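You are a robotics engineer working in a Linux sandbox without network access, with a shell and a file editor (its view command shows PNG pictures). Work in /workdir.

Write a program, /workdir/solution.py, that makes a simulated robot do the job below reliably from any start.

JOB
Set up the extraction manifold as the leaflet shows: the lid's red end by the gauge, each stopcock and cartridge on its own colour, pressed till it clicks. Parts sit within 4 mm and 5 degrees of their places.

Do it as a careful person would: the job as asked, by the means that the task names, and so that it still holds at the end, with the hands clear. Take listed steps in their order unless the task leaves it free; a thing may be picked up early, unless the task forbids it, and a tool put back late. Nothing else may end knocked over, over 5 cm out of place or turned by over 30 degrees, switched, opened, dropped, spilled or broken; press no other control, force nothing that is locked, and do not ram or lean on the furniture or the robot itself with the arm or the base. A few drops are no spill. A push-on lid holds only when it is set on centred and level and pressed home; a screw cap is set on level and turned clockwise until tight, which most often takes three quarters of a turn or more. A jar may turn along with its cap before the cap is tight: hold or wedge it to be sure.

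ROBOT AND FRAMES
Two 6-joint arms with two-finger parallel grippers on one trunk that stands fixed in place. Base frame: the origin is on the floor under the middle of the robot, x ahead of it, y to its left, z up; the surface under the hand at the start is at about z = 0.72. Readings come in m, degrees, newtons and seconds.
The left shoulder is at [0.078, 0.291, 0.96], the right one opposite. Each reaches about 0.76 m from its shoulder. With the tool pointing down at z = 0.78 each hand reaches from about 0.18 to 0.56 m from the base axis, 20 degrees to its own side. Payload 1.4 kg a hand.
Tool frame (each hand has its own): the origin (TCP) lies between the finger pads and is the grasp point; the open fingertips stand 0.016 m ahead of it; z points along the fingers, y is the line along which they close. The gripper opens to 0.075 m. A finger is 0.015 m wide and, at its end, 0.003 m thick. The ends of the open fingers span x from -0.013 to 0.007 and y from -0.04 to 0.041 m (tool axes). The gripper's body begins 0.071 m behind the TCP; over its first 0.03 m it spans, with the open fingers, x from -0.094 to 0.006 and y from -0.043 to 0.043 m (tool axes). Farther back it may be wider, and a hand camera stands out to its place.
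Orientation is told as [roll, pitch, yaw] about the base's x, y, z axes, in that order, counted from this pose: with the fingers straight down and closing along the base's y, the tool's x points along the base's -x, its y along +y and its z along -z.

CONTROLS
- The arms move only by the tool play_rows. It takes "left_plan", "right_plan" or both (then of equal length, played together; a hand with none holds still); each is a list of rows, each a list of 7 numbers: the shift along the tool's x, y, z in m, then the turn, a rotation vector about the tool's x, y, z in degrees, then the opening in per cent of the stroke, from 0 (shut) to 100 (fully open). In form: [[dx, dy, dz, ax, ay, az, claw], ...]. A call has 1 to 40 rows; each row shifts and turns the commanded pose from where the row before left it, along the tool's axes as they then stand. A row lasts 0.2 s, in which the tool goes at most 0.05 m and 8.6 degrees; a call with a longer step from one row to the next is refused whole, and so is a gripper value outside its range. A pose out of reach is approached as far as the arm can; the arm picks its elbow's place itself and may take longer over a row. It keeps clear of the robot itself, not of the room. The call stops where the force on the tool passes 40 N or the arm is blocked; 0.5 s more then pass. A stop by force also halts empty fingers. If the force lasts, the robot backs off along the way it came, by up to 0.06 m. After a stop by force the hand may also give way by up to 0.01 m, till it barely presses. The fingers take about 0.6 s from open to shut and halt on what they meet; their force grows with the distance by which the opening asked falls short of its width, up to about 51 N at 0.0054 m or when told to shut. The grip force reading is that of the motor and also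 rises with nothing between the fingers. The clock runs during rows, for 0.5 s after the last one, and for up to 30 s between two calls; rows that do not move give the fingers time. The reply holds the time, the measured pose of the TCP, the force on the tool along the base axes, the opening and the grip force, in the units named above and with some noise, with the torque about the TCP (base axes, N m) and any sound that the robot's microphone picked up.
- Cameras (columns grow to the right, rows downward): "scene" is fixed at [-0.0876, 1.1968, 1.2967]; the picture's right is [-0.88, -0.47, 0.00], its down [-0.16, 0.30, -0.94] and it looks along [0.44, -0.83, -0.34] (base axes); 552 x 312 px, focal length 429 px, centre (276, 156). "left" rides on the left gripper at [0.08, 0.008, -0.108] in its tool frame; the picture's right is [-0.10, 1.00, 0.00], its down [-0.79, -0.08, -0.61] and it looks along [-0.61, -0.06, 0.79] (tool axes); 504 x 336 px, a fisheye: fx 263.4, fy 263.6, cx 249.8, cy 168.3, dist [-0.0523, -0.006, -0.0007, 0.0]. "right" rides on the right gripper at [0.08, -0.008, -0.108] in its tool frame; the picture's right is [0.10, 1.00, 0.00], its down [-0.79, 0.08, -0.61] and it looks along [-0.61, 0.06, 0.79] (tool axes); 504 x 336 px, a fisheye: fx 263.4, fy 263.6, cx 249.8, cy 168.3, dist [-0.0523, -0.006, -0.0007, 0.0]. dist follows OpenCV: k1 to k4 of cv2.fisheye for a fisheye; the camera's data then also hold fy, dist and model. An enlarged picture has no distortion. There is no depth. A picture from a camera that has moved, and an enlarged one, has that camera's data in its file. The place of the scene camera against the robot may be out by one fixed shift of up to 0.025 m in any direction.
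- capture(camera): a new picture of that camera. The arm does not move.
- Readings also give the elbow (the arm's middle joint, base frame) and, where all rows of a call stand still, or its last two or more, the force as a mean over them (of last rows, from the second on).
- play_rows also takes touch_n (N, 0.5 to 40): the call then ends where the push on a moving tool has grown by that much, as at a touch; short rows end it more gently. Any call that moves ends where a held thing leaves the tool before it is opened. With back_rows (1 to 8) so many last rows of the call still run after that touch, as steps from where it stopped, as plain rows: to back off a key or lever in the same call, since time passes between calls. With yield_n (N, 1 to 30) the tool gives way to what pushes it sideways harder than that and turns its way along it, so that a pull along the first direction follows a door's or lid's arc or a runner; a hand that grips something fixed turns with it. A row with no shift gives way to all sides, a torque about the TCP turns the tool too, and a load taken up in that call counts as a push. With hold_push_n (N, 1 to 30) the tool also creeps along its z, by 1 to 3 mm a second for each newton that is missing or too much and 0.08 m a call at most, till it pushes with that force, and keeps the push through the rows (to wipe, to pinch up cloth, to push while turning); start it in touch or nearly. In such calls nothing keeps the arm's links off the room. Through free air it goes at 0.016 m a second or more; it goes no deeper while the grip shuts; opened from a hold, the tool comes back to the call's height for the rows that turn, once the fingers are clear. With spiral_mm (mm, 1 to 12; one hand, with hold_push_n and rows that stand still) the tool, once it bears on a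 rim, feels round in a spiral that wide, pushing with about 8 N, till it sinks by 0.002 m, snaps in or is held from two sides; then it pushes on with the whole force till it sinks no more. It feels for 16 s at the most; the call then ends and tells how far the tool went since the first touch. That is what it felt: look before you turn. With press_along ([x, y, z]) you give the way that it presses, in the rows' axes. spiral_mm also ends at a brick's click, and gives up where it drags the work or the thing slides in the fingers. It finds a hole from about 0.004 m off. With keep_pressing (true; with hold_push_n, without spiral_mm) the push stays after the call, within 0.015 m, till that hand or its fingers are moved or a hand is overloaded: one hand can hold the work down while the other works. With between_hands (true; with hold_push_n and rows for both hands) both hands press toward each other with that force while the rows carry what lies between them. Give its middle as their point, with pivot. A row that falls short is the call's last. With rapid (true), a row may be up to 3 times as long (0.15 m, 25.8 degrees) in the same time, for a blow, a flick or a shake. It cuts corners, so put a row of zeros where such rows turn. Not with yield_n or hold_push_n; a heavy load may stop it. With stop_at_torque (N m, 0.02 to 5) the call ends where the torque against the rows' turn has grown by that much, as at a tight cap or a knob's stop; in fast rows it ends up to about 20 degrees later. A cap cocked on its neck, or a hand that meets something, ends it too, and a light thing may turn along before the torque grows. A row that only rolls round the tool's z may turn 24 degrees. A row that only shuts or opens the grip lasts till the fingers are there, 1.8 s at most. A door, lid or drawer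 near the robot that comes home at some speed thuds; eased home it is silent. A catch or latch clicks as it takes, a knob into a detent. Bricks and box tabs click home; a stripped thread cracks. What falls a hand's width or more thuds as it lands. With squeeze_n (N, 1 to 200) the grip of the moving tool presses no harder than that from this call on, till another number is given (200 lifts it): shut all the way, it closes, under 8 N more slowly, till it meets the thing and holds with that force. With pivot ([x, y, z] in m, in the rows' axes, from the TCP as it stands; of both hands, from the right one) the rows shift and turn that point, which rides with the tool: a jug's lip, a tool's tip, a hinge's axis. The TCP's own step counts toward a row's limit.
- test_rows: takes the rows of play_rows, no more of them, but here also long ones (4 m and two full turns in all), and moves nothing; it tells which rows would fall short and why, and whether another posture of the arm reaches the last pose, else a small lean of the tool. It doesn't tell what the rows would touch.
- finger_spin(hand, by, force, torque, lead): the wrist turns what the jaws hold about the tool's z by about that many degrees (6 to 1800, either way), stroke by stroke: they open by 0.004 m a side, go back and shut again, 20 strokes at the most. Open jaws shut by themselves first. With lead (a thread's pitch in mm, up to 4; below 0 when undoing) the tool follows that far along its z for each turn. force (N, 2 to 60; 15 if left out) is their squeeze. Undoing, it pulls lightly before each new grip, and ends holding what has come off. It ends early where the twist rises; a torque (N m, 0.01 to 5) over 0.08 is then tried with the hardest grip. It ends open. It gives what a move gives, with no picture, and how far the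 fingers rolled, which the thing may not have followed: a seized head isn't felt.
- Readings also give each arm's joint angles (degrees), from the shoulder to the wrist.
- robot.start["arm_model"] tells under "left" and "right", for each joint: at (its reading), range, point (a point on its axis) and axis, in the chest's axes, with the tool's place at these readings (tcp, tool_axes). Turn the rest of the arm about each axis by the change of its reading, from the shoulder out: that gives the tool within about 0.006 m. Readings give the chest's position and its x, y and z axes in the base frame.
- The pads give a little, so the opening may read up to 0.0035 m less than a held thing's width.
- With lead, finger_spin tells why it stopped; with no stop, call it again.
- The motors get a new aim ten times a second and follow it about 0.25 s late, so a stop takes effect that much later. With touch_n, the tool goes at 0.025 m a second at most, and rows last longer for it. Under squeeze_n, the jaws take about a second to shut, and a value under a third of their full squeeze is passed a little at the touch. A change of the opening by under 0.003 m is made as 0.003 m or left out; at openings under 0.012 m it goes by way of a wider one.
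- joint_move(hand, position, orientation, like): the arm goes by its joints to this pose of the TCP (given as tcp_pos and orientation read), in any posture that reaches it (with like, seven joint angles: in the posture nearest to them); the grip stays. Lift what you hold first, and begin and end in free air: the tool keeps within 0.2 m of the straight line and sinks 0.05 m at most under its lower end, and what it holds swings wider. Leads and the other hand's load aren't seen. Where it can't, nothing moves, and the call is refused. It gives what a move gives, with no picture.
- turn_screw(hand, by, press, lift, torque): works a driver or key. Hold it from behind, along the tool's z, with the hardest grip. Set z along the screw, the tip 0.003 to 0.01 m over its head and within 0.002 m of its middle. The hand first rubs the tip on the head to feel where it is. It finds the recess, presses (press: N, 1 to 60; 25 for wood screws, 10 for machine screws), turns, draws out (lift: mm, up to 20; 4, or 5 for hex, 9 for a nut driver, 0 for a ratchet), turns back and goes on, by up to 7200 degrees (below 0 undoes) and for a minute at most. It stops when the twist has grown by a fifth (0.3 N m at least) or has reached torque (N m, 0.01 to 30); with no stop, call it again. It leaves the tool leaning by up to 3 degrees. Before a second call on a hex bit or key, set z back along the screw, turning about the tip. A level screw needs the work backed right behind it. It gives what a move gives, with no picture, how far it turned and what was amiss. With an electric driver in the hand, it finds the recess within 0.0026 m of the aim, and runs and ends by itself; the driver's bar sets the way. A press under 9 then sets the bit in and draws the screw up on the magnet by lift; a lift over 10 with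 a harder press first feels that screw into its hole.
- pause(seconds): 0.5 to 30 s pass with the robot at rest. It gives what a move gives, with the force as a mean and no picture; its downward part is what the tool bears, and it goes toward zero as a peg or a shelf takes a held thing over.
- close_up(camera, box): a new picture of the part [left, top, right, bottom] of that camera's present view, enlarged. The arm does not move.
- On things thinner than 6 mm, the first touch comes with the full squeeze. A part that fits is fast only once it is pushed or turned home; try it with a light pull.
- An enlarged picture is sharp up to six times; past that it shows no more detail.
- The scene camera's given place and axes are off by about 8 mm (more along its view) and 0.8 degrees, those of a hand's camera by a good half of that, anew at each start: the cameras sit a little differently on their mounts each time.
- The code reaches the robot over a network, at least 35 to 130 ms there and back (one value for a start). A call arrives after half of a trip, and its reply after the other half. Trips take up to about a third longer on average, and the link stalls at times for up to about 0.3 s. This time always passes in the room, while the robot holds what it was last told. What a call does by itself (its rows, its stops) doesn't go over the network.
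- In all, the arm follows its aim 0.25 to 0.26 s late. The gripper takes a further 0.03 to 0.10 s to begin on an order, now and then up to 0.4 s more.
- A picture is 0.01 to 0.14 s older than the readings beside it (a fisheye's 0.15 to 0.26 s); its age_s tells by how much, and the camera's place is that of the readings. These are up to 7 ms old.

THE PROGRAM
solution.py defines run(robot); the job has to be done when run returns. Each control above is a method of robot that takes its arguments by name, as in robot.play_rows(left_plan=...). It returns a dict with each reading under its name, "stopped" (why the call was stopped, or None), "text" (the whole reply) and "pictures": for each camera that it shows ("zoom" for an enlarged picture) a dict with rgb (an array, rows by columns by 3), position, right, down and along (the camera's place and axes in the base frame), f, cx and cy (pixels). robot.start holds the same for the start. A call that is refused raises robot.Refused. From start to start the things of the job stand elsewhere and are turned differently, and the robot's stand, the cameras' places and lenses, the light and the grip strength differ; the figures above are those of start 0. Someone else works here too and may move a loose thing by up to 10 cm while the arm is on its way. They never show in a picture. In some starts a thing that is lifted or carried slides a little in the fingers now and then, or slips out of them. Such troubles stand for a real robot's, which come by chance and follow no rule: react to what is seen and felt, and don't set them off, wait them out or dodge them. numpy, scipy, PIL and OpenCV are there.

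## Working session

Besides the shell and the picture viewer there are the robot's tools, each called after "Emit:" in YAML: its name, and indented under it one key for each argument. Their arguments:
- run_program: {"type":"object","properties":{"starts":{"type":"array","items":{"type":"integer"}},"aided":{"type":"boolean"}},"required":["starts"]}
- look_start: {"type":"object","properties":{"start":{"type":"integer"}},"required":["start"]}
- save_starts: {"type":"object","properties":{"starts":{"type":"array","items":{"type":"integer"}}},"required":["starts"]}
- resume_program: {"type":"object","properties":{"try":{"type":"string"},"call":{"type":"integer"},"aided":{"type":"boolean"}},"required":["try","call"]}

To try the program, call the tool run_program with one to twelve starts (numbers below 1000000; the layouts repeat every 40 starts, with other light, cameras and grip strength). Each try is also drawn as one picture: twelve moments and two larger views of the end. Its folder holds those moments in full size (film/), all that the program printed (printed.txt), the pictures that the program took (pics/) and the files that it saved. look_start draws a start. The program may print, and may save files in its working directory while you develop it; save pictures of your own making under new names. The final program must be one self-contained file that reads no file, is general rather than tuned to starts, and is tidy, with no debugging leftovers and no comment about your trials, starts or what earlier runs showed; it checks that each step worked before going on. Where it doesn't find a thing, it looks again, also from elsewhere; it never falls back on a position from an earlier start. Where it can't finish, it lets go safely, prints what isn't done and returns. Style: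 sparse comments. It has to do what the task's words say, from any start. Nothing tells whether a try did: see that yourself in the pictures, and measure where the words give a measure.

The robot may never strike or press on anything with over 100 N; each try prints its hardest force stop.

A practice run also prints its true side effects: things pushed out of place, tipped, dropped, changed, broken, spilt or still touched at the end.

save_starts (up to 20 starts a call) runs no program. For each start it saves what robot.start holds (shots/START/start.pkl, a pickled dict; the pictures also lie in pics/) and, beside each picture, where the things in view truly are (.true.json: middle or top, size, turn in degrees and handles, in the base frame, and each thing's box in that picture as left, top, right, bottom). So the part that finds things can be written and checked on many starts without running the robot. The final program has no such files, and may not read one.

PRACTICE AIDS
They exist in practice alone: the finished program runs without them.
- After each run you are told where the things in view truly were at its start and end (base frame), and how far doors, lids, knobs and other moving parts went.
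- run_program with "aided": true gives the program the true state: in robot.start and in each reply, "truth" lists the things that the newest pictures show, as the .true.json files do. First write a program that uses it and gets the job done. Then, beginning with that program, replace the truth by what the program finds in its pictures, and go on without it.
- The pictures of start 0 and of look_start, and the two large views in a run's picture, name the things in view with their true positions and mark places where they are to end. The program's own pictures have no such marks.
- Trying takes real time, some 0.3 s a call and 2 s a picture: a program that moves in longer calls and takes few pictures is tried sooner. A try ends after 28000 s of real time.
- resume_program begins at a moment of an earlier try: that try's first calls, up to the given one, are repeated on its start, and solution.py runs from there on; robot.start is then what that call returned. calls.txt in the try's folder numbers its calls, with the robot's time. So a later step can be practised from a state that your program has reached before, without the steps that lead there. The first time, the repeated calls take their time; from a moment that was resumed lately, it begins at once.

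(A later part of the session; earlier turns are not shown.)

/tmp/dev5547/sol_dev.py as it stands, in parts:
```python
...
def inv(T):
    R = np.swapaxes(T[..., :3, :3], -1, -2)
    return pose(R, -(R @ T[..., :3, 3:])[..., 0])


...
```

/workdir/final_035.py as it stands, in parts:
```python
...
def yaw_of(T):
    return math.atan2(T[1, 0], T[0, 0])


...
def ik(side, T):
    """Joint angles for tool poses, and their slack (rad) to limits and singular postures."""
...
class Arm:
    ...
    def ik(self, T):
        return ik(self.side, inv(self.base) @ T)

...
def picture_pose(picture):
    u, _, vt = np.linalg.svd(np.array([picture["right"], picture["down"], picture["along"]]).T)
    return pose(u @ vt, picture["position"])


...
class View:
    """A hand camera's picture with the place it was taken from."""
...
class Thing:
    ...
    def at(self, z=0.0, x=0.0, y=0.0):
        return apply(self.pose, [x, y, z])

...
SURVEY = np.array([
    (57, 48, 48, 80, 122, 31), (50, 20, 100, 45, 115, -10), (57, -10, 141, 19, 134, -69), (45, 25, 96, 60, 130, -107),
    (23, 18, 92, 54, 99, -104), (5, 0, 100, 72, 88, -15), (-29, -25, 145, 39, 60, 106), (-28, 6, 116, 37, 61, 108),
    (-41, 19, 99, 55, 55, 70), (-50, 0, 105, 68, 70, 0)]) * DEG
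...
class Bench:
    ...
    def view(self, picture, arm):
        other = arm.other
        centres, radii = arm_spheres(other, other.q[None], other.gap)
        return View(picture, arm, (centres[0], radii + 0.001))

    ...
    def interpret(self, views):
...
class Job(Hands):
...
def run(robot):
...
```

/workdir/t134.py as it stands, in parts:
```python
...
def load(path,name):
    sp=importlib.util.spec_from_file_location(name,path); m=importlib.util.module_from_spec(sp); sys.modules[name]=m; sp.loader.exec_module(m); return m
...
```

View /workdir/v/a.png

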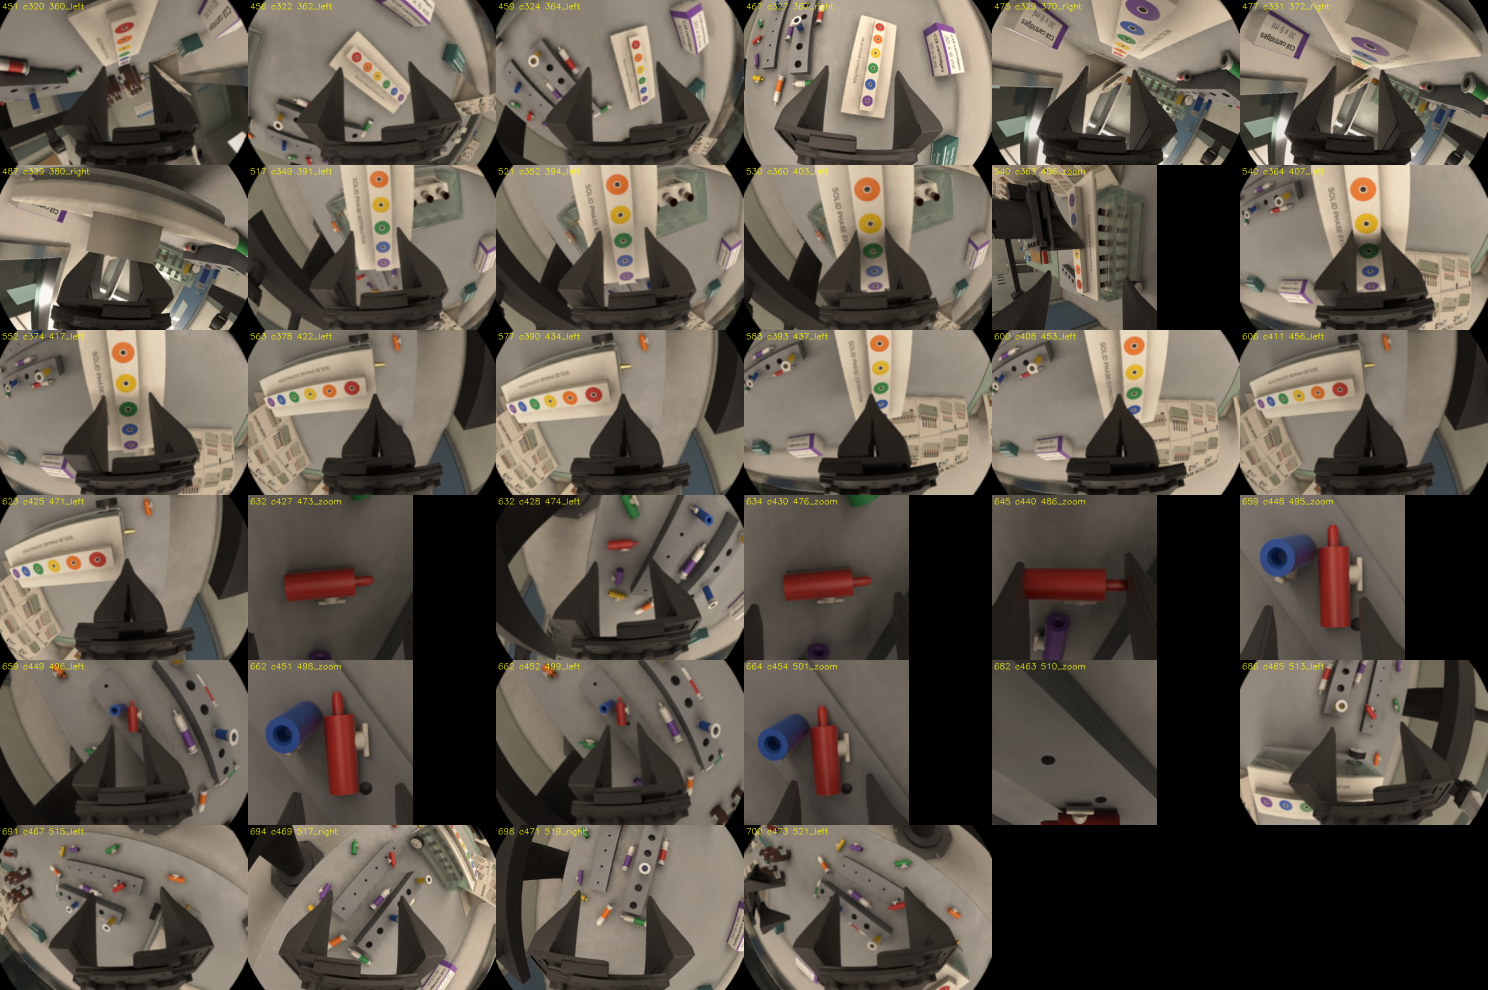

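```bash
cd /workdir && cat runs/035_start142/pics/005_left.json; cat src/30_view.py; ls shots/142 shots/142/pics; python3 - <<'E'
import json
for t in json.load(open('/workdir/shots/142/pics/000_scene.true.json')) if True else []:
    print(t)
E
```

```text
{"position": [0.2447, -0.0204, 1.0101], "right": [0.3928, 0.8064, 0.4422], "down": [0.3128, -0.5694, 0.7603], "along": [0.8648, -0.1602, -0.476], "f": 263.4, "cx": 249.8, "cy": 168.3, "fy": 263.6, "dist": [-0.0523, -0.006, -0.0007, 0.0], "model": "fisheye", "age_s": 0.241}# ---------------------------------------------------------------- the cameras

OFFSET_SPREAD = np.array([1.2, 0.5, 0.7, 1.8, 1.6, 2.2]) * DEG
MOUNT_SPREAD = np.array([0.003] * 3 + [0.45 * DEG] * 3)
WOBBLE = np.array([0.1, 0.06, 0.06, 0.08, 0.08, 0.12]) * DEG
OPEN_TIPS = np.array([[0.0028, -0.04, 0.015], [0.0038, 0.04, 0.015]])


def picture_pose(picture):
    u, _, vt = np.linalg.svd(np.array([picture["right"], picture["down"], picture["along"]]).T)
    return pose(u @ vt, picture["position"])


def sample(image, pixels, how=cv2.INTER_LINEAR):
    """The image at these pixels; zero outside."""
    shape = pixels.shape[:-1]
    count = math.prod(shape)
    grid = np.full((count // 1024 + 1, 1024, 2), -9, np.float32)
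    grid.reshape(-1, 2)[:count] = np.clip(pixels.reshape(-1, 2), -9, 2000)
    return cv2.remap(image, grid, None, how).reshape((-1,) + image.shape[2:])[:count].reshape(shape + image.shape[2:])


class Lens:
    def __init__(self, picture):
        self.f = np.array([picture["f"], picture.get("fy", picture["f"])])
        self.centre = np.array([picture["cx"], picture["cy"]]) - 0.5
        self.dist = picture["dist"] if picture.get("model") == "fisheye" else None
        self.size = np.array(picture["rgb"].shape[1::-1])

    def _stretch(self, angle):
        a = angle * angle
        return 1 + a * (self.dist[0] + a * (self.dist[1] + a * (self.dist[2] + a * self.dist[3])))

    def project(self, X):
        if self.dist is None:
            return self.centre + self.f * X[..., :2] / np.maximum(X[..., 2:], 1e-6)
        r = np.hypot(X[..., 0], X[..., 1]) + 1e-12
        angle = np.minimum(np.arctan2(r, X[..., 2]), 1.6)
        return self.centre + self.f * X[..., :2] * (angle * self._stretch(angle) / r)[..., None]

    def rays(self, pixels):
        xy = (np.asarray(pixels) - self.centre) / self.f
        if self.dist is None:
            return unit(np.concatenate([xy, np.ones_like(xy[..., :1])], -1))
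        angle = r = np.minimum(norm(xy)[..., None], 1.3) + 1e-12
        for _ in range(8):
            angle = r / self._stretch(angle)
        return unit(np.concatenate([xy * np.sin(angle) / r, np.cos(angle)], -1))

    def slope(self, X):
        """How the pixels move with the points."""
        here = self.project(X)
        return np.stack([(self.project(X + 1e-6 * axis) - here) / 1e-6 for axis in np.eye(3)], -1)


def hand_mask(lens, mount, gap):
    """Where a hand's camera sees past its gripper."""
    mask = np.ones(lens.size[::-1], np.uint8)
    if lens.dist is not None:
        mask[:] = 0
        cv2.circle(mask, lens.centre.round().astype(int), int(0.94 * lens.f[0]), 1, -1)
    blocks = [[(x, s * (gap / 2 + y), z) for x, z, thick in FINGER for y in (-0.0004, thick + 0.0015)] for s in (1, -1)]
    blocks.append([(x, y, z) for x in (-0.094, 0.008) for y in (-0.066, 0.066) for z in (-0.052, -0.08)])
    for corners in map(np.array, blocks):
        t = np.linspace(0, 0.5, 4)[:, None, None, None]
        points = (corners * t + corners[:, None] * (1 - t)).reshape(-1, 3)
        pixels = np.clip(lens.project(apply(inv(mount), points)), -5000, 5000)
        cv2.fillConvexPoly(mask, cv2.convexHull(pixels.round().astype(np.int32)), 0)
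    return cv2.erode(mask, np.ones((5, 5)), borderValue=0)


class View:
    """A hand camera's picture with the place it was taken from."""

    def __init__(self, picture, arm, other_arm=(np.zeros((0, 3)), np.zeros(0))):
        self.rgb, self.lens, self.arm, self.other_arm = picture["rgb"], Lens(picture), arm, other_arm
        self.motor, self.way, self.gap = arm.motor, arm.way, arm.gap
        self.place()

    def place(self, nudge=0.0):
        self.q = self.motor + self.arm.wind(self.motor, self.way) + nudge
        self.pose = self.arm.fk(self.q) @ self.arm.mount

    @property
    def eye(self):
        return self.pose[:3, 3]

    def moved(self, change):
        view = copy(self)
        view.pose, view.mask, view.balanced = change @ self.pose, self.mask, self.balanced
        return view

    @cached_property
    def mask(self):
        return hand_mask(self.lens, self.arm.mount, self.gap)

    @cached_property
    def balanced(self):
        """The picture with the bench at about 1 in each channel."""
        rgb = self.rgb.astype(np.float32) / self.arm.cast
        thin = rgb[::4, ::4][self.mask[::4, ::4] > 0]
        plain = thin[np.ptp(thin, axis=1) < 0.12 * thin.max(1)].mean(1)
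        return rgb / np.float32(np.clip(np.median(np.r_[plain, 160]), 120, 200))

    def local(self, points):
        return (np.asarray(points) - self.eye) @ self.pose[:3, :3]

    def project(self, points):
        return self.lens.project(self.local(points))

    def rays(self, pixels):
        return self.lens.rays(pixels) @ self.pose[:3, :3].T

    def sees(self, pixels):
        return sample(self.mask, pixels, cv2.INTER_NEAREST) > 0


def fingertips(views):
    """The pixels of the open fingertips, which stay dark whatever passes behind them."""
    bright = np.sort([v.rgb.max(2) for v in views], 0)[-3].astype(np.float32)
    tips = []
    for u, v in views[0].lens.project(apply(inv(views[0].arm.mount), OPEN_TIPS)).round().astype(int):
        patch = cv2.resize(bright[v - 30:v + 30, u - 30:u + 30], None, fx=4, fy=4, interpolation=cv2.INTER_CUBIC)
        dark = patch < np.percentile(patch, [3, 60]).mean()
        _, labels, stats, _ = cv2.connectedComponentsWithStats(dark.astype(np.uint8))
        top = np.argwhere(labels == 1 + stats[1:, 4].argmax())[:480, ::-1]
        tips.append((top.mean(0) + 0.5) / 4 - 30.5 + (u, v))
    return np.array(tips)


def features(view):
    mask = cv2.erode(hand_mask(view.lens, view.arm.mount, view.gap), np.ones((9, 9)))
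    sift = cv2.SIFT_create(900, 3, 0.02, 10, 1.3, cv2.CV_32F, True)
    keys, marks = sift.detectAndCompute(cv2.cvtColor(view.rgb, cv2.COLOR_RGB2GRAY), mask)
    if marks is None:
        return np.zeros((0, 3)), np.zeros((0, 128), np.float32)
    return view.lens.rays([k.pt for k in keys]), np.sqrt(marks / (marks.sum(1, keepdims=True) + 1e-6))


def match_features(views):
    """Likely matches: two views, the rays in their cameras, and the features' numbers in the first."""
    found, pairs = [features(v) for v in views], []
    for i, j in combinations(range(len(views)), 2):
        (rays_i, marks_i), (rays_j, marks_j) = found[i], found[j]
        base = views[j].eye - views[i].eye
        if min(len(rays_i), len(rays_j)) < 10 or norm(base) < 0.02:
            continue
        alike = marks_i @ marks_j.T
        a, b = np.arange(len(alike)), alike.argmax(1)
        top, mutual = alike[a, b], alike.argmax(0)[b] == a
        alike[a, b] = 0
        distinct = 1 - top < 0.68 * (1 - alike.max(1))
        U, V = rays_i @ views[i].pose[:3, :3].T, rays_j[b] @ views[j].pose[:3, :3].T
        meet = (abs(cross(U, V) @ unit(base)) < 0.2) & ((U - V) @ unit(base) > -0.05)
        a = a[mutual & distinct & meet]
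        if len(a) >= 8:
            pairs.append((i, j, rays_i[a], rays_j[b[a]], a))
    return pairs


def calibrate(arms, views):
    """Fits joint offsets and camera mounts so that the rays of matched features meet."""
    pairs = match_features(views)
    mounts = [arm.mount for arm in arms]
    tips = [fingertips([v for v in views if v.arm is arm]) for arm in arms]
    spread = np.concatenate([OFFSET_SPREAD, MOUNT_SPREAD] * 2 + [WOBBLE] * len(views))
    x = np.zeros(len(spread))
    for scale in np.r_[np.geomspace(0.06, 0.0015, 14), [0.0015] * 5]:
        H, g = np.diag(spread ** -2.0), x / spread ** 2
        for k, arm in enumerate(arms):
            own = slice(12 * k + 6, 12 * k + 12)
            arm.offset = x[12 * k:12 * k + 6].copy()
            arm.mount = mounts[k] @ pose(rot(x[own][3:]), x[own][:3])
            X = apply(inv(arm.mount), OPEN_TIPS)
            slope = arm.lens.slope(X)
            J = np.concatenate([-slope, slope @ skew(X)], -1).reshape(4, 6) / 0.4
            H[own, own] += J.T @ J
            g[own] += J.T @ (arm.lens.project(X) - tips[k]).ravel() / 0.4
        moves = np.zeros((len(views), 6, len(x)))
        for i, v in enumerate(views):
            own, k = slice(24 + 6 * i, 30 + 6 * i), 12 * arms.index(v.arm)
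            v.place(x[own])
            moves[i, :, own] = moves[i, :, k:k + 6] = v.arm.jacobian(v.q, v.arm.mount[:3, 3])
            moves[i, :3, k + 6:k + 9] = moves[i, 3:, k + 9:k + 12] = v.pose[:3, :3]
        for i, j, U, V, _ in pairs:
            U, V = U @ views[i].pose[:3, :3].T, V @ views[j].pose[:3, :3].T
            t, n = views[j].eye - views[i].eye, cross(U, V)
            across = 2 * t - U * (U @ t)[:, None] - V * (V @ t)[:, None]
            size = np.sqrt(across @ t + 1e-6)[:, None]
            miss = (n @ t)[:, None] / size
            by_t = n - miss * across / size
            J = np.hstack([-by_t, cross(U, cross(V, t)), by_t, cross(V, cross(t, U))]) / size
            weight = (scale ** 2 / (scale ** 2 + miss ** 2)) ** 2 / (4 * scale * 0.0015)
            M = np.vstack([moves[i], moves[j]])
            H += M.T @ (J.T @ (J * weight)) @ M
            g += M.T @ (J.T @ (miss * weight))[:, 0]
        x -= np.linalg.solve(H, g)
    return landmarks(views, pairs)


def landmarks(views, pairs):
    """The points on which at least three views agree."""
    guesses = {}
    for i, j, U, V, numbers in pairs:
        U, V = U @ views[i].pose[:3, :3].T, V @ views[j].pose[:3, :3].T
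        t, c = views[j].eye - views[i].eye, np.minimum((U * V).sum(1), 0.9999)
        along_u, along_v = (U @ t - c * (V @ t)) / (1 - c * c), (c * (U @ t) - V @ t) / (1 - c * c)
        P = U * along_u[:, None]
        good = (c < 0.985) & (along_u > 0.1) & (along_v > 0.1) & (norm(P - t - V * along_v[:, None]) < 0.002)
        for number, point in zip(numbers[good], P[good] + views[i].eye):
            guesses.setdefault((i, number), []).append(point)
    points = [np.median(g, 0) for g in guesses.values() if len(g) > 1 and np.ptp(g, axis=0).max() < 0.008]
    return np.array(points).reshape(-1, 3)


def bench_cast(views):
    """The camera's colour cast, from the grey bench."""
    bench = np.stack(np.meshgrid(np.arange(0.3, 0.7, 0.01), np.arange(-0.4, 0.5, 0.01), TABLE), -1).reshape(-1, 3)
    seen = np.concatenate([sample(v.rgb, pixels[v.sees(pixels)]) for v in views for pixels in [v.project(bench)]]) + 1.0
    return np.median(seen / seen.mean(1, keepdims=True), 0).astype(np.float32)
shots/142:
pics
start.pkl

shots/142/pics:
000_left.json
000_left.png
000_left.true.json
000_right.json
000_right.png
000_right.true.json
000_scene.json
000_scene.png
000_scene.true.json
time_s
things
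```

```bash
cd /workdir && cat > t140.py <<'E'
import sys,glob,json,importlib.util,pickle,types,os,time,numpy as np
from PIL import Image
def load(path,name='m'):
    sp=importlib.util.spec_from_file_location(name,path); m=importlib.util.module_from_spec(sp); sys.modules[name]=m; sp.loader.exec_module(m); return m
def pic(path):
    d=json.load(open(path[:-4]+'.json')); d['rgb']=np.array(Image.open(path).convert('RGB')); return d
def survey_views(M,run):
    s=int(run.split('start')[1])
    start=pickle.load(open(f'/workdir/shots/{s}/start.pkl','rb'))
    J=M.Job(types.SimpleNamespace(start=start,Refused=RuntimeError))
    V=[M.View(start['pictures'][a.side],a) for a in J.arms]
    files={sd:sorted(glob.glob(f'/workdir/runs/{run}/pics/*_{sd}.png'),key=lambda f:int(os.path.basename(f).split('_')[0]))[1:11] for sd in M.SIDES}
    for k in range(10):
        for a,S in zip(J.arms,(M.SURVEY,M.SURVEY[::-1])):
            p=pic(files[a.side][k]); T=M.picture_pose(p)@M.inv(a.mount)
            q=M.ik(a.side,T)[0]
            d=S[k]-a.motor
            a.way=np.where(abs(d)>0.3*M.DEG,np.sign(d),a.way); a.motor=q
            assert abs(q-S[k]).max()<8*M.DEG,(q/M.DEG,S[k]/M.DEG)
            V.append(J.view(p,a))
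    return J,V
def truth(s):
    out={}
    for f in glob.glob(f'/workdir/shots/{s}/pics/*.true.json'):
        for t in json.load(open(f))['things']: out[t['name']]=t
    return out
if __name__=='__main__':
    M=load(sys.argv[1]); J,V=survey_views(M,sys.argv[2])
    fb=M.find_big
    def find_big(kind,o,others):
        f=fb(kind,o,others); print(kind,f and (round(f.quality,2),np.round(f.thing.at(),3),round(M.yaw_of(f.thing.pose)/M.DEG))); return f
    M.find_big=find_big
    t=time.time(); J.interpret(V); print(time.time()-t)
    for t in J.things: print(t,np.round(t.centre,3),t.upright)
    for n,t in truth(int(sys.argv[2].split('start')[1])).items(): print(n,{k:v for k,v in t.items() if k not in('name','box')})
E
python3 t140.py final_035.py 035_start142
```

```text
lid (np.float64(0.64), array([0.617, 0.039, 0.72 ]), -100)
carrier (np.float64(0.75), array([0.499, 0.635, 0.723]), 84)
vial rack (np.float64(0.69), array([0.331, 0.642, 0.721]), 71)
tank (np.float64(0.58), array([0.47 , 0.323, 0.719]), 1)
stopcock rack (np.float64(0.63), array([0.351, 0.038, 0.715]), 91)
cartridge rack (np.float64(0.74), array([0.447, 0.061, 0.717]), 91)
12.374677658081055
lid [0.618 0.039 0.736] True
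carrier [0.5   0.635 0.754] True
vial rack [0.331 0.642 0.736] True
tank [0.471 0.323 0.779] True
stopcock rack [0.351 0.038 0.729] True
cartridge rack [0.447 0.061 0.736] True
red stopcock [0.286 0.053 0.726] False
orange stopcock [0.294 0.273 0.726] False
orange cartridge [ 0.385 -0.096  0.729] False
yellow stopcock [ 0.314 -0.062  0.726] False
yellow cartridge [0.445 0.164 0.764] True
green stopcock [0.273 0.112 0.726] False
green cartridge [ 0.461 -0.082  0.729] False
blue stopcock [0.35 0.14 0.75] True
blue cartridge [0.45  0.041 0.764] True
purple stopcock [ 0.299 -0.02   0.726] False
purple cartridge [0.408 0.066 0.729] False
vial [0.299 0.547 0.773] True
vial [0.312 0.585 0.773] True
vial [0.325 0.623 0.773] True
vial [0.338 0.661 0.773] True
vial [0.351 0.699 0.773] True
vial [0.364 0.736 0.773] True
vacuum tank {'centre': [0.479, 0.302, 0.779], 'size': [0.264, 0.122, 0.118], 'yaw': 1.0, 'tilt': 0, 'foot_top_z': [0.72, 0.838]}
vial carrier {'centre': [0.52, 0.624, 0.753], 'size': [0.228, 0.084, 0.067], 'yaw': 84.0, 'tilt': 0, 'foot_top_z': [0.72, 0.787], 'handles': [[0.52, 0.624, 0.781]]}
collection vial {'centre': [0.319, 0.539, 0.773], 'size': [0.016, 0.016, 0.092], 'yaw': -110.0, 'tilt': 0, 'foot_top_z': [0.727, 0.819]}
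manifold lid {'centre': [0.634, 0.031, 0.736], 'size': [0.244, 0.1, 0.032], 'yaw': -100.0, 'tilt': 0, 'foot_top_z': [0.72, 0.752], 'handles': [[0.634, 0.031, 0.744]]}
red stopcock {'centre': [0.304, 0.046, 0.726], 'size': [0.013, 0.018, 0.041], 'yaw': -68.0, 'tilt': 90, 'foot_top_z': [0.718, 0.734]}
orange stopcock {'centre': [0.312, 0.264, 0.728], 'size': [0.013, 0.018, 0.041], 'yaw': 9.0, 'tilt': 90, 'foot_top_z': [0.717, 0.738]}
yellow stopcock {'centre': [0.329, -0.069, 0.728], 'size': [0.013, 0.018, 0.041], 'yaw': 81.0, 'tilt': 90, 'foot_top_z': [0.717, 0.738]}
green stopcock {'centre': [0.292, 0.108, 0.728], 'size': [0.013, 0.018, 0.041], 'yaw': -139.0, 'tilt': 90, 'foot_top_z': [0.717, 0.738]}
blue stopcock {'centre': [0.365, 0.135, 0.749], 'size': [0.013, 0.018, 0.041], 'yaw': -90.0, 'tilt': 0, 'foot_top_z': [0.729, 0.77]}
purple stopcock {'centre': [0.314, -0.02, 0.726], 'size': [0.013, 0.018, 0.041], 'yaw': -170.0, 'tilt': 90, 'foot_top_z': [0.718, 0.734]}
red cartridge {'centre': [0.5, 0.099, 0.729], 'size': [0.021, 0.021, 0.073], 'yaw': 89.0, 'tilt': 87, 'foot_top_z': [0.716, 0.741]}
```

```bash
cd /workdir && cat src/64_routes.py src/62_grips.py
```

```text
# ---------------------------------------------------------------- routes from a thing's place to its goal

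RELAY = 3.0
# How far a round part may roll when it is let go or pushed.
ROLLING = 0.05
# Heights at which a fingertip catches behind the bar of a big thing.
HOOKS = {"lid": (0.018, 0.025, 0.028), "carrier": (0.055,)}
CHANCE = np.random.default_rng(1)


@dataclass
class Shove:
    """A push with the shut fingertips, from a pose just behind the thing, and what a pick would cost after it."""
    cost: float
    thing: Thing
    arm: Arm
    start: np.ndarray
    way: np.ndarray
    length: float


@dataclass
class Leg:
    """One pick and one put."""
    cost: float
    arm: Arm
    grasp: np.ndarray
    width: float
    station: Station


def squared(place):
    """A round part's pose without its turn about its axis, and that turn in steps."""
    R = frame_along(place[:3, 2], EX if place[2, 2] > 0.7 else EZ)
    return pose(R, place[:3, 3]), round(yaw_of(R.T @ place[:3, :3]) / (2 * math.pi) * TURNS)


@cache
def own_costs(kind):
    """What each grip costs in itself, at each turn about the thing's axis."""
    grips = grips_for(kind)
    foul = kind in LYING and fouls(kind, grips.spins @ grips.pose[:, None], grips.width[:, None])
    return np.where(foul, np.inf, grips.cost[:, None])


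def pick_costs(thing, arms, space):
    """What it costs each arm to get each grip on the thing where it is."""
    here, roll = squared(thing.pose) if thing.kind in LYING else (thing.pose, 0)
    station = Station(None, here, thing.depth)
    return np.roll([visit_costs(arm, thing.kind, grips_for(thing.kind), station, space, 0.3) for arm in arms], -roll, 2)


def easiest_pick(thing, arms, space):
    return (own_costs(thing.kind) + pick_costs(thing, arms, space)).min()


def route(thing, goals, relays, arms, space, whim=0.0, limit=np.inf):
    """The first leg of the cheapest way to a goal; relays() gives places to set the thing down between.

    Whim adds that much chance to the costs, so that a grip that failed is not tried for ever.
    No pick may cost more than the limit, the grip's own cost apart."""
    kind, grips, own = thing.kind, grips_for(thing.kind), own_costs(thing.kind)
    turns = len(grips.spins)

    def afford(costs):
        return np.where(costs < limit + whim, costs, np.inf)

    picks = own + afford(pick_costs(thing, arms, space)) + whim * CHANCE.random((len(arms), *own.shape))
    if not np.isfinite(picks).any():
        return None

    def table(station):
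        return np.array([visit_costs(arm, kind, grips, station, space) for arm in arms])

    tables = [table(goal) for goal in goals]
    puts = [goal.cost + (t.min(-1, keepdims=True) + 0 * own.clip(0, 1) if goal.free_turn else t) for goal, t in zip(goals, tables)]
    stations = list(goals)
    if np.min(np.array(puts) + picks) > np.min(picks) + RELAY + 1:
        stops = [(s, t) for s in relays() for t in [table(s)] if np.isfinite(t).any()]
        shift = (np.arange(turns) + np.arange(turns)[:, None]) % turns
        for _ in range(2):
            onward = own + np.min(puts, 0)
            puts, stations = puts[:len(goals)], list(goals)
            for station, t in stops:
                # What it costs to get on from the relay, for each turn that the thing may be left in.
                rolled = t[..., shift]
                value = (afford(rolled) + onward[:, :, None]).min((0, 1, 3))
                if np.isfinite(value).any():
                    puts.append(RELAY + station.cost + (rolled + value[:, None]).min(2))
                    stations.append(replace(station, cost=np.minimum(value - value.min(), 5)))
    total = np.array(puts) + picks
    s, a, g, f = np.unravel_index(total.argmin(), total.shape)
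    if np.isfinite(total.min()):
        return Leg(total.min(), arms[a], grips.spins[f] @ grips.pose[g], grips.width[g], stations[s])
    return None


def free_spots(thing, space, count):
    """Places on the bench, well apart, where the thing could lie clear of everything."""
    spheres = load_spheres(thing, np.eye(4))
    grid = product(np.arange(0.29, 0.66, 0.025), np.arange(-0.35, 0.4, 0.025), np.arange(0, 360, 30) * DEG)
    if thing.kind in LYING:
        places = np.array([squared(laid(thing.kind, 0, *spot, 0, TABLE).pose)[0] for spot in grid])
    else:
        places = np.array([flat(x, y, TABLE, yaw) for x, y, yaw in grid])
    centres = spheres[:, :3] @ places[:, :3, :3].transpose(0, 2, 1) + places[:, None, :3, 3]
    room = space.room(centres, spheres[:, 3], 0 if thing.kind in LYING else 0.015)
    for roll in (-ROLLING, ROLLING) if thing.kind in LYING else ():
        room[space.footing(centres + roll * places[:, None, :3, 1]) < 0] = 0
    middles = centres.mean(1)
    worth = np.where(room > 0.012, 6 * room - norm(middles[:, :2] - (0.35, 0)), -np.inf)
    spots = []
    for _ in range(count):
        k = worth.argmax()
        if np.isfinite(worth[k]):
            spots.append(Station(None, places[k], 0, 30 * (0.035 - room[k])))
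            alike = (places[:, :3, :3] * places[k, :3, :3]).sum((1, 2)) > 2.9
            worth[alike & (norm(middles - middles[k]) < 0.07)] = -np.inf
    return spots


def pusher(stack, spot, shift, heights, arms, space):
    """The arm that best pushes a stack of things at this spot, and its pose with the shut fingertips just behind it; or None."""
    thing, own, way = stack[0], Space([t.hull for t in stack]), unit(shift)
    azimuth, tilt, roll, behind, height = np.array(list(product(
        np.arange(0, 360, 30) * DEG, np.arange(0, 61, 15) * DEG, np.arange(0, 360, 30) * DEG,
        (0.016, 0.022, 0.029, 0.037, 0.047), heights))).T
    R = turn(2, azimuth) @ turn(1, -tilt) @ turn(2, roll) @ DOWN
    places = spot - behind[:, None] * way - R @ TIP_CORNERS.mean(0)
    places[:, 2] = (thing.at()[2] if thing.kind in HOOKS else thing.corners[:, 2].min()) + height - (R[:, 2] @ TIP_CORNERS.T).min(1)
    starts, costs = pose(R, places), tilt + 40 * behind + 50 * height + np.maximum(-R[:, :, 2] @ way, 0)
    least, chosen = np.inf, None
    for arm in arms:
        q, slack = reachable(arm, np.array([shifted(starts, step) for step in (0 * EZ, shift, 0.025 * EZ)]))
        fit = np.flatnonzero((slack.min(0) > 0) & (np.ptp(q, axis=0).max(1) < 0.9))
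        if len(fit):
            (first, radii), (last, _) = (arm_spheres(arm, postures[fit], 0) for postures in q[:2])
            clear = np.min([space.clearance(first, radii), space.clearance(last, radii), headroom(first, radii) + 0.004], 0)
            tips, rest = own.clearance(first[:, :TIPS], radii[:TIPS]), own.clearance(first[:, TIPS:], radii[TIPS:])
            cost = costs[fit] + 2 * np.exp(-clear / 0.003) + 2 * np.exp(-slack.min(0)[fit] / (6 * DEG))
            cost[(clear < 0) | (tips < 0.002) | (tips > 0.013) | (rest < tips + 0.001)] = np.inf
            if cost.min() < least:
                least, chosen = cost.min(), (arm, starts[fit[cost.argmin()]])
    return chosen


def run_up(thing, arm, start, way):
    """How far the shut fingers go this way before they touch the thing."""
    steps = np.arange(0, 0.05, 0.001)
    touch = Space([thing.hull]).clearance(*arm_spheres(arm, arm.ik(shifted(start, steps[:, None] * way))[0], 0)) < 0
    return steps[touch.argmax()]


def pushed(thing, spot, shift):
    """The thing after it has been pushed so far at this spot."""
    gyration = EXTENT[thing.kind][0] / 3.6
    moment = cross(spot - thing.centre, unit(shift))[2] / gyration
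    gone = shift / (1 + moment ** 2)
    return thing.moved(motion(np.r_[gone, 0, 0, norm(gone) * moment / gyration], thing.centre))


def plan_shove(thing, arms, space):
    """The shove that brings the thing to more room or within reach, if there is one."""
    big = thing.kind in HOOKS
    spots = thing.centre + np.outer((0, -0.085, 0.085) if big else 0, thing.pose[:3, 0])
    pushes = [(spot, way) for spot in spots for way in RING if not big or abs(way @ thing.pose[:3, 1]) > 0.85]
    lengths, spheres = np.arange(5) * (0.02 if big else 0.015), load_spheres(thing, np.eye(4))
    after = np.array([[pushed(thing, spot, length * way) for length in lengths] for spot, way in pushes])
    covers = np.array([apply(t.pose, spheres[:, :3]) for t in after.flat])
    room = space.room(covers, spheres[:, 3], 0.07 if big else 0.015).reshape(after.shape)
    away = np.reshape([min(norm(t.centre - shoulder(arm.side)) for arm in arms) for t in after.flat], after.shape)
    worth = (0.5 * room if big else 6 * room - 5 * np.maximum(away - 0.55, 0)) - abs(away - 0.45) + 0.01 * CHANCE.random(room.shape)
    worth[np.minimum.accumulate(room, 1) < np.minimum(room[:, :1], 0.012 if big else 0.003) - 0.001] = -np.inf
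    if not big:
        onward = covers.reshape(*after.shape, -1, 3)[:, 1:] + ROLLING * np.array([way for _, way in pushes])[:, None, None]
        worth[:, 1:] += 5 * np.minimum(space.footing(onward) + 0.01, 0)
    picks = np.full(after.shape, np.inf)
    for i, k in np.argwhere(np.isfinite(worth[:, 1:])) + (0, 1):
        picks[i, k] = easiest_pick(after[i, k], arms, space)
    worth += 0.03 * np.maximum(8 - picks, 0)
    better = worth > worth[:, :1] + 0.012
    for i, k in np.argwhere(better)[np.argsort(-worth[better])]:
        spot, way = pushes[i]
        chosen = pusher([thing], spot, (lengths[k] + 0.004) * way, HOOKS.get(thing.kind, [0.002]), arms, space)
        if chosen:
            return Shove(picks[i, k], thing, *chosen, way, lengths[k])
    return None


def plan_clearing(stack, part, arms, space, rest):
    """Likewise for a rack or the tank that hems a part in; the rest is the space without that stack and the part."""
    thing, choices = stack[0], []
    spheres, heights = load_spheres(thing, inv(thing.pose)), (0.02, 0.035) if thing.kind == "tank" else [0.008]
    for local in EX, -EX, EY, -EY:
        way = thing.pose[:3, :3] @ local
        room = space.room(spheres[:, :3] + np.outer((0, 0.015, 0.03), way)[:, None], spheres[:, 3], 0.04)
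        cost = easiest_pick(part, arms, Space([rest.solids] + [t.moved(pose(None, 0.025 * way)).hull for t in stack]))
        if cost < 8 and room.min() > min(room[0], 0) - 0.001:
            chosen = pusher(stack, apply(thing.pose, local * (0.008 - EXTENT[thing.kind] / 2)), 0.035 * way, heights, arms, space)
            choices += [Shove(cost, thing, *chosen, way, 0.025)] if chosen else []
    return min(choices, key=lambda choice: choice.cost, default=None)
# ---------------------------------------------------------------- choosing grips

TURNS = 48
PUSH = 16
TILTS = (-120, -105, -90, -75, -60, -50, -42, -30, -15, 0, 15, 30, 45, 55, 62, 70, 80, 90, 105, 120, 132)
PADS = np.array([-0.002, 0, 0.01])
TIP_CORNERS = np.array([[0.0055, 0, 0.016], [-0.009, 0, 0.016]])
# Where a part may be pinched: the stretch of its axis, its width there, heights, depth of the axis in the fingers, cost.
LUER = (1, 9), 4.7, (-2, 1), 4.2, 2
PINCHES = {
    "vial": [((0, 92), 16, (72, 82), 7, 0), ((0, 92), 16, (15, 45), 7, 1)],
    "stopcock": [((9, 41), 13, (31, 36, 38.5, 42.5), 6, 0), ((9, 41), 13, (38.5,), 3.4, 2.5), LUER],
    "cartridge": [((12, 71), 15, (20, 28, 37, 45, 53), 7.8, 0), ((12, 71), 15, (28, 50), 4.2, 2.5), LUER],
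}
RING = np.array([heading(a) for a in np.arange(0, 360, 10) * DEG])
KNOBS = {
    "vial": np.zeros((0, 3)),
    "stopcock": np.r_[list(product((-1.7, 1.7), (-12, -9), np.linspace(13, 27, 5))), 6.4 * RING + 9 * EZ] / 1000,
    "cartridge": np.r_[10.5 * RING + 72 * EZ, 7.4 * RING + 12 * EZ, 4 * RING + 9 * EZ] / 1000,
}
SPINS = pose(turn(2, np.arange(TURNS) * 2 * math.pi / TURNS))


@dataclass
class Grips:
    """Tool poses in a thing's frame; those of a round part are each tried at all turns about its axis."""
    pose: np.ndarray
    width: np.ndarray
    cost: np.ndarray
    spins: np.ndarray


def contact(grasp, stretch):
    """How much of this stretch of the axis lies between the pads."""
    axis = np.arange(*stretch, 0.5)[:, None] * EZ / 1000
    return under_finger(apply(inv(grasp), axis), -0.001).sum() * 0.0005


def fouls(kind, grasps, width):
    """Whether the pads would meet a handle or a flange first."""
    back = inv(grasps)
    knobs = KNOBS[kind] @ np.swapaxes(back[..., :3, :3], -1, -2) + back[..., None, :3, 3]
    return (under_finger(knobs, 0.0015) & (abs(knobs[..., 1]) > width[..., None] / 2 + 0.0002)).any(-1)


@cache
def grips_for(kind):
    if kind not in PINCHES:
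        return bar_grips(kind)
    found = []
    for (stretch, width, heights, depth, base), tilt in product(PINCHES[kind], np.array(TILTS) * DEG):
        along = np.array([math.sin(tilt), 0, math.cos(tilt)])
        across = cross(along, EY) * (1 if tilt >= 0 else -1)
        pad = along * (along @ (-0.002, 0, 0.011)) + across * ((TIP_CORNERS @ across).max() - depth / 1000)
        R = turn(1, -tilt) @ DOWN
        for height in heights if abs(tilt) > 48 * DEG or not base else ():
            grasp = pose(R, height / 1000 * EZ - R @ pad)
            length = contact(grasp, stretch)
            if length >= min(0.0062, width / 1000 - 0.001) and not fouls(kind, SPINS @ grasp, np.array(width / 1000)).all():
                cost = base + max(0.011 - length, 0) * 120 + min(max(tilt - 45 * DEG, -0.7 * tilt, 0), 0.8) * 0.8
                found.append((grasp, width / 1000, cost))
    if kind == "stopcock":
        # End to end, which serves to lay it down elsewhere.
        for side, x in product((1, -1), (0.001, -0.002, -0.0045)):
            R = turn(0, side * math.pi / 2)
            found.append((pose(R, 0.0205 * EZ - R @ (x, 0, 0.0115)), 0.041, 1 + 200 * abs(x + 0.002)))
    return Grips(*map(np.array, zip(*found)), SPINS)


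def bar_grips(kind):
    """Pinches across the carrier's top deck or the lid's bar."""
    width, depth = {"carrier": (0.032, 0.012), "lid": (0.028, 0.0145)}[kind]
    found = []
    for x, tilt, side, lean in product(np.arange(-1, 2) * 0.02, np.r_[-30:51:10, 55] * DEG, (0, math.pi), np.r_[-18:19:6] * DEG):
        R = turn(0, lean) @ turn(2, side) @ turn(1, -tilt) @ DOWN
        tip = TIP_CORNERS.mean(0) - 0.005 * EZ
        lowest = ((TIP_CORNERS - tip) @ R[2]).min()
        if kind == "lid":
            lowest -= abs(math.sin(lean)) * (width / 2 + 0.005)
        place = (x, 0, EXTENT[kind][2] - depth - lowest) - R @ tip
        found.append((pose(R, place), width, (x / 0.025) ** 2 + abs(tilt) + (lean / (11 * DEG)) ** 2))
    return Grips(*map(np.array, zip(*found)), SPINS[:1])


@dataclass(eq=False)
class Station:
    """A place where a thing can rest: in what (None for the bench), where in it, and how deep."""
    host: Thing
    local: np.ndarray
    depth: float = 0.0
    cost: float = 0.0
    free_turn: bool = True
    clicks: bool = False
    drop: float = 0.0

    @property
    def pose(self):
        return self.host.pose @ self.local if self.host else self.local

    @property
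    def seat(self):
        return shifted(self.pose, -self.drop * EZ)

    @property
    def mouth(self):
        return apply(self.pose, self.depth * EZ)

    @property
    def lift(self):
        return self.depth + 0.018

    @property
    def upright(self):
        return self.pose[2, 2] > 0.7

    def holds(self, thing):
        miss = twist_of(inv(self.seat) @ thing.pose, np.zeros(3))
        if thing.kind in LYING:
            square = miss[2] < 0.0055 and thing.axis @ self.pose[:3, 2] > math.cos(8 * DEG)
        else:
            square = miss[2] < 0.008 and norm(miss[3:]) < 4.5 * DEG
        fast = thing.fast or not self.clicks and thing.kind != "lid"
        return square and fast and thing.host is self.host and norm(miss[:2]) < 0.012


def opening(kind, width, upright):
    """The least gap with which the fingers come and go."""
    return np.maximum(width, 0.021 * (upright and kind == "cartridge")) + (0.005 if kind in PINCHES else 0.008)


def hardest_push(arm, q):
    """The downward push at which the command would lie so far beyond the tool that the arm counts as blocked."""
    J = jacobian(arm.side, q, PADS)
    give = J[..., 2, :] / STIFFNESS
    lead = (J @ give[..., None])[..., 0]
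    spare = np.where(give > 0, q - LOW, HIGH - q) / (abs(give) + 1e-9)
    return np.minimum(np.minimum(0.095 / norm(lead[..., :3]), 14.5 * DEG / norm(lead[..., 3:])), spare.min(-1))


def visit_costs(arm, kind, grips, station, space, per_metre=0.0, grace=0.0):
    """The cost of each grip, at each turn, on a thing at this station; infinite where it can't be had.

    Poses close to where something went wrong cost more. A grace of 1 waives the margins, for a thing already in hand."""
    T = station.pose @ grips.spins @ grips.pose[:, None]
    gap = np.broadcast_to(opening(kind, grips.width, station.upright)[:, None], T.shape[:2])
    tips = T[..., 2, 3] + (T[..., 2, :3] @ TIP_CORNERS.T).min(-1) - abs(T[..., 2, 1]) * (gap / 2 + 0.002)
    which = np.flatnonzero((tips > TABLE + 0.0003 - 0.005 * grace) & (T[..., 2, 2] < 0.1 + 0.2 * grace))
    T, gap = T.reshape(-1, 4, 4)[which], gap.ravel()[which]
    q, slack = reachable(arm, T)
    above, spare = reachable(arm, shifted(T, station.lift * EZ))
    slack = np.minimum(slack, spare)
    costs = np.full(tips.size, np.inf)
    keep = (slack > -3.5 * DEG * grace) & (abs(above - q).max(-1, initial=0) < 1)
    if keep.any():
        centres, radii = arm_spheres(arm, q[keep], gap[keep])
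        clear = np.minimum(space.clearance(centres, radii, 0.008), space.clearance(centres + 0.02 * EZ, radii, 0.008))
        if kind in LYING:
            # No neighbour may stand between the fingers.
            clear = np.minimum(clear, space.clearance(*arm_spheres(arm, q[keep], 0), 0.008))
        cost = 1.5 * np.maximum(1 - slack[keep] / (8 * DEG), 0) ** 2 + 1.5 * np.exp(-np.maximum(clear, -0.01) / 0.002)
        cost += 0.15 * q[keep, 5] ** 2 + per_metre * span(q[keep], arm.q)
        if station.host and kind in WEIGHT:
            cost += 3 * np.maximum(1 - (above[keep, 2] - 20 * DEG) / (35 * DEG), 0) ** 2
        if kind in LYING and not station.upright:
            # The lower finger of a leaning hand sets the part rolling.
            cost += 4 * T[keep, 2, 1] ** 2
        if kind in LYING and not grace:
            cost += 3 * np.maximum(1 - (np.minimum(q, above)[keep, 2] - 32 * DEG) / (10 * DEG), 0) ** 2
        if station.clicks:
            pressed = q[keep] - PUSH * jacobian(arm.side, q[keep], PADS)[:, 2] / STIFFNESS
            cost += np.maximum(PUSH - hardest_push(arm, q[keep]), 0) ** 2 / 8
            cost += 300 * np.maximum(-0.005 - Space([BODY]).clearance(*arm_spheres(arm, pressed, gap[keep])), 0)
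        for upset in arm.upsets:
            cost += 1.5 * np.exp(-(((T[keep] - upset) * (2, 2, 2, 20)) ** 2).sum((1, 2)))
        costs[which[keep]] = np.where((clear > -0.004 - 0.001 * grace) & (headroom(centres, radii) > -0.005 * grace), cost, np.inf)
    return costs.reshape(tips.shape)
```

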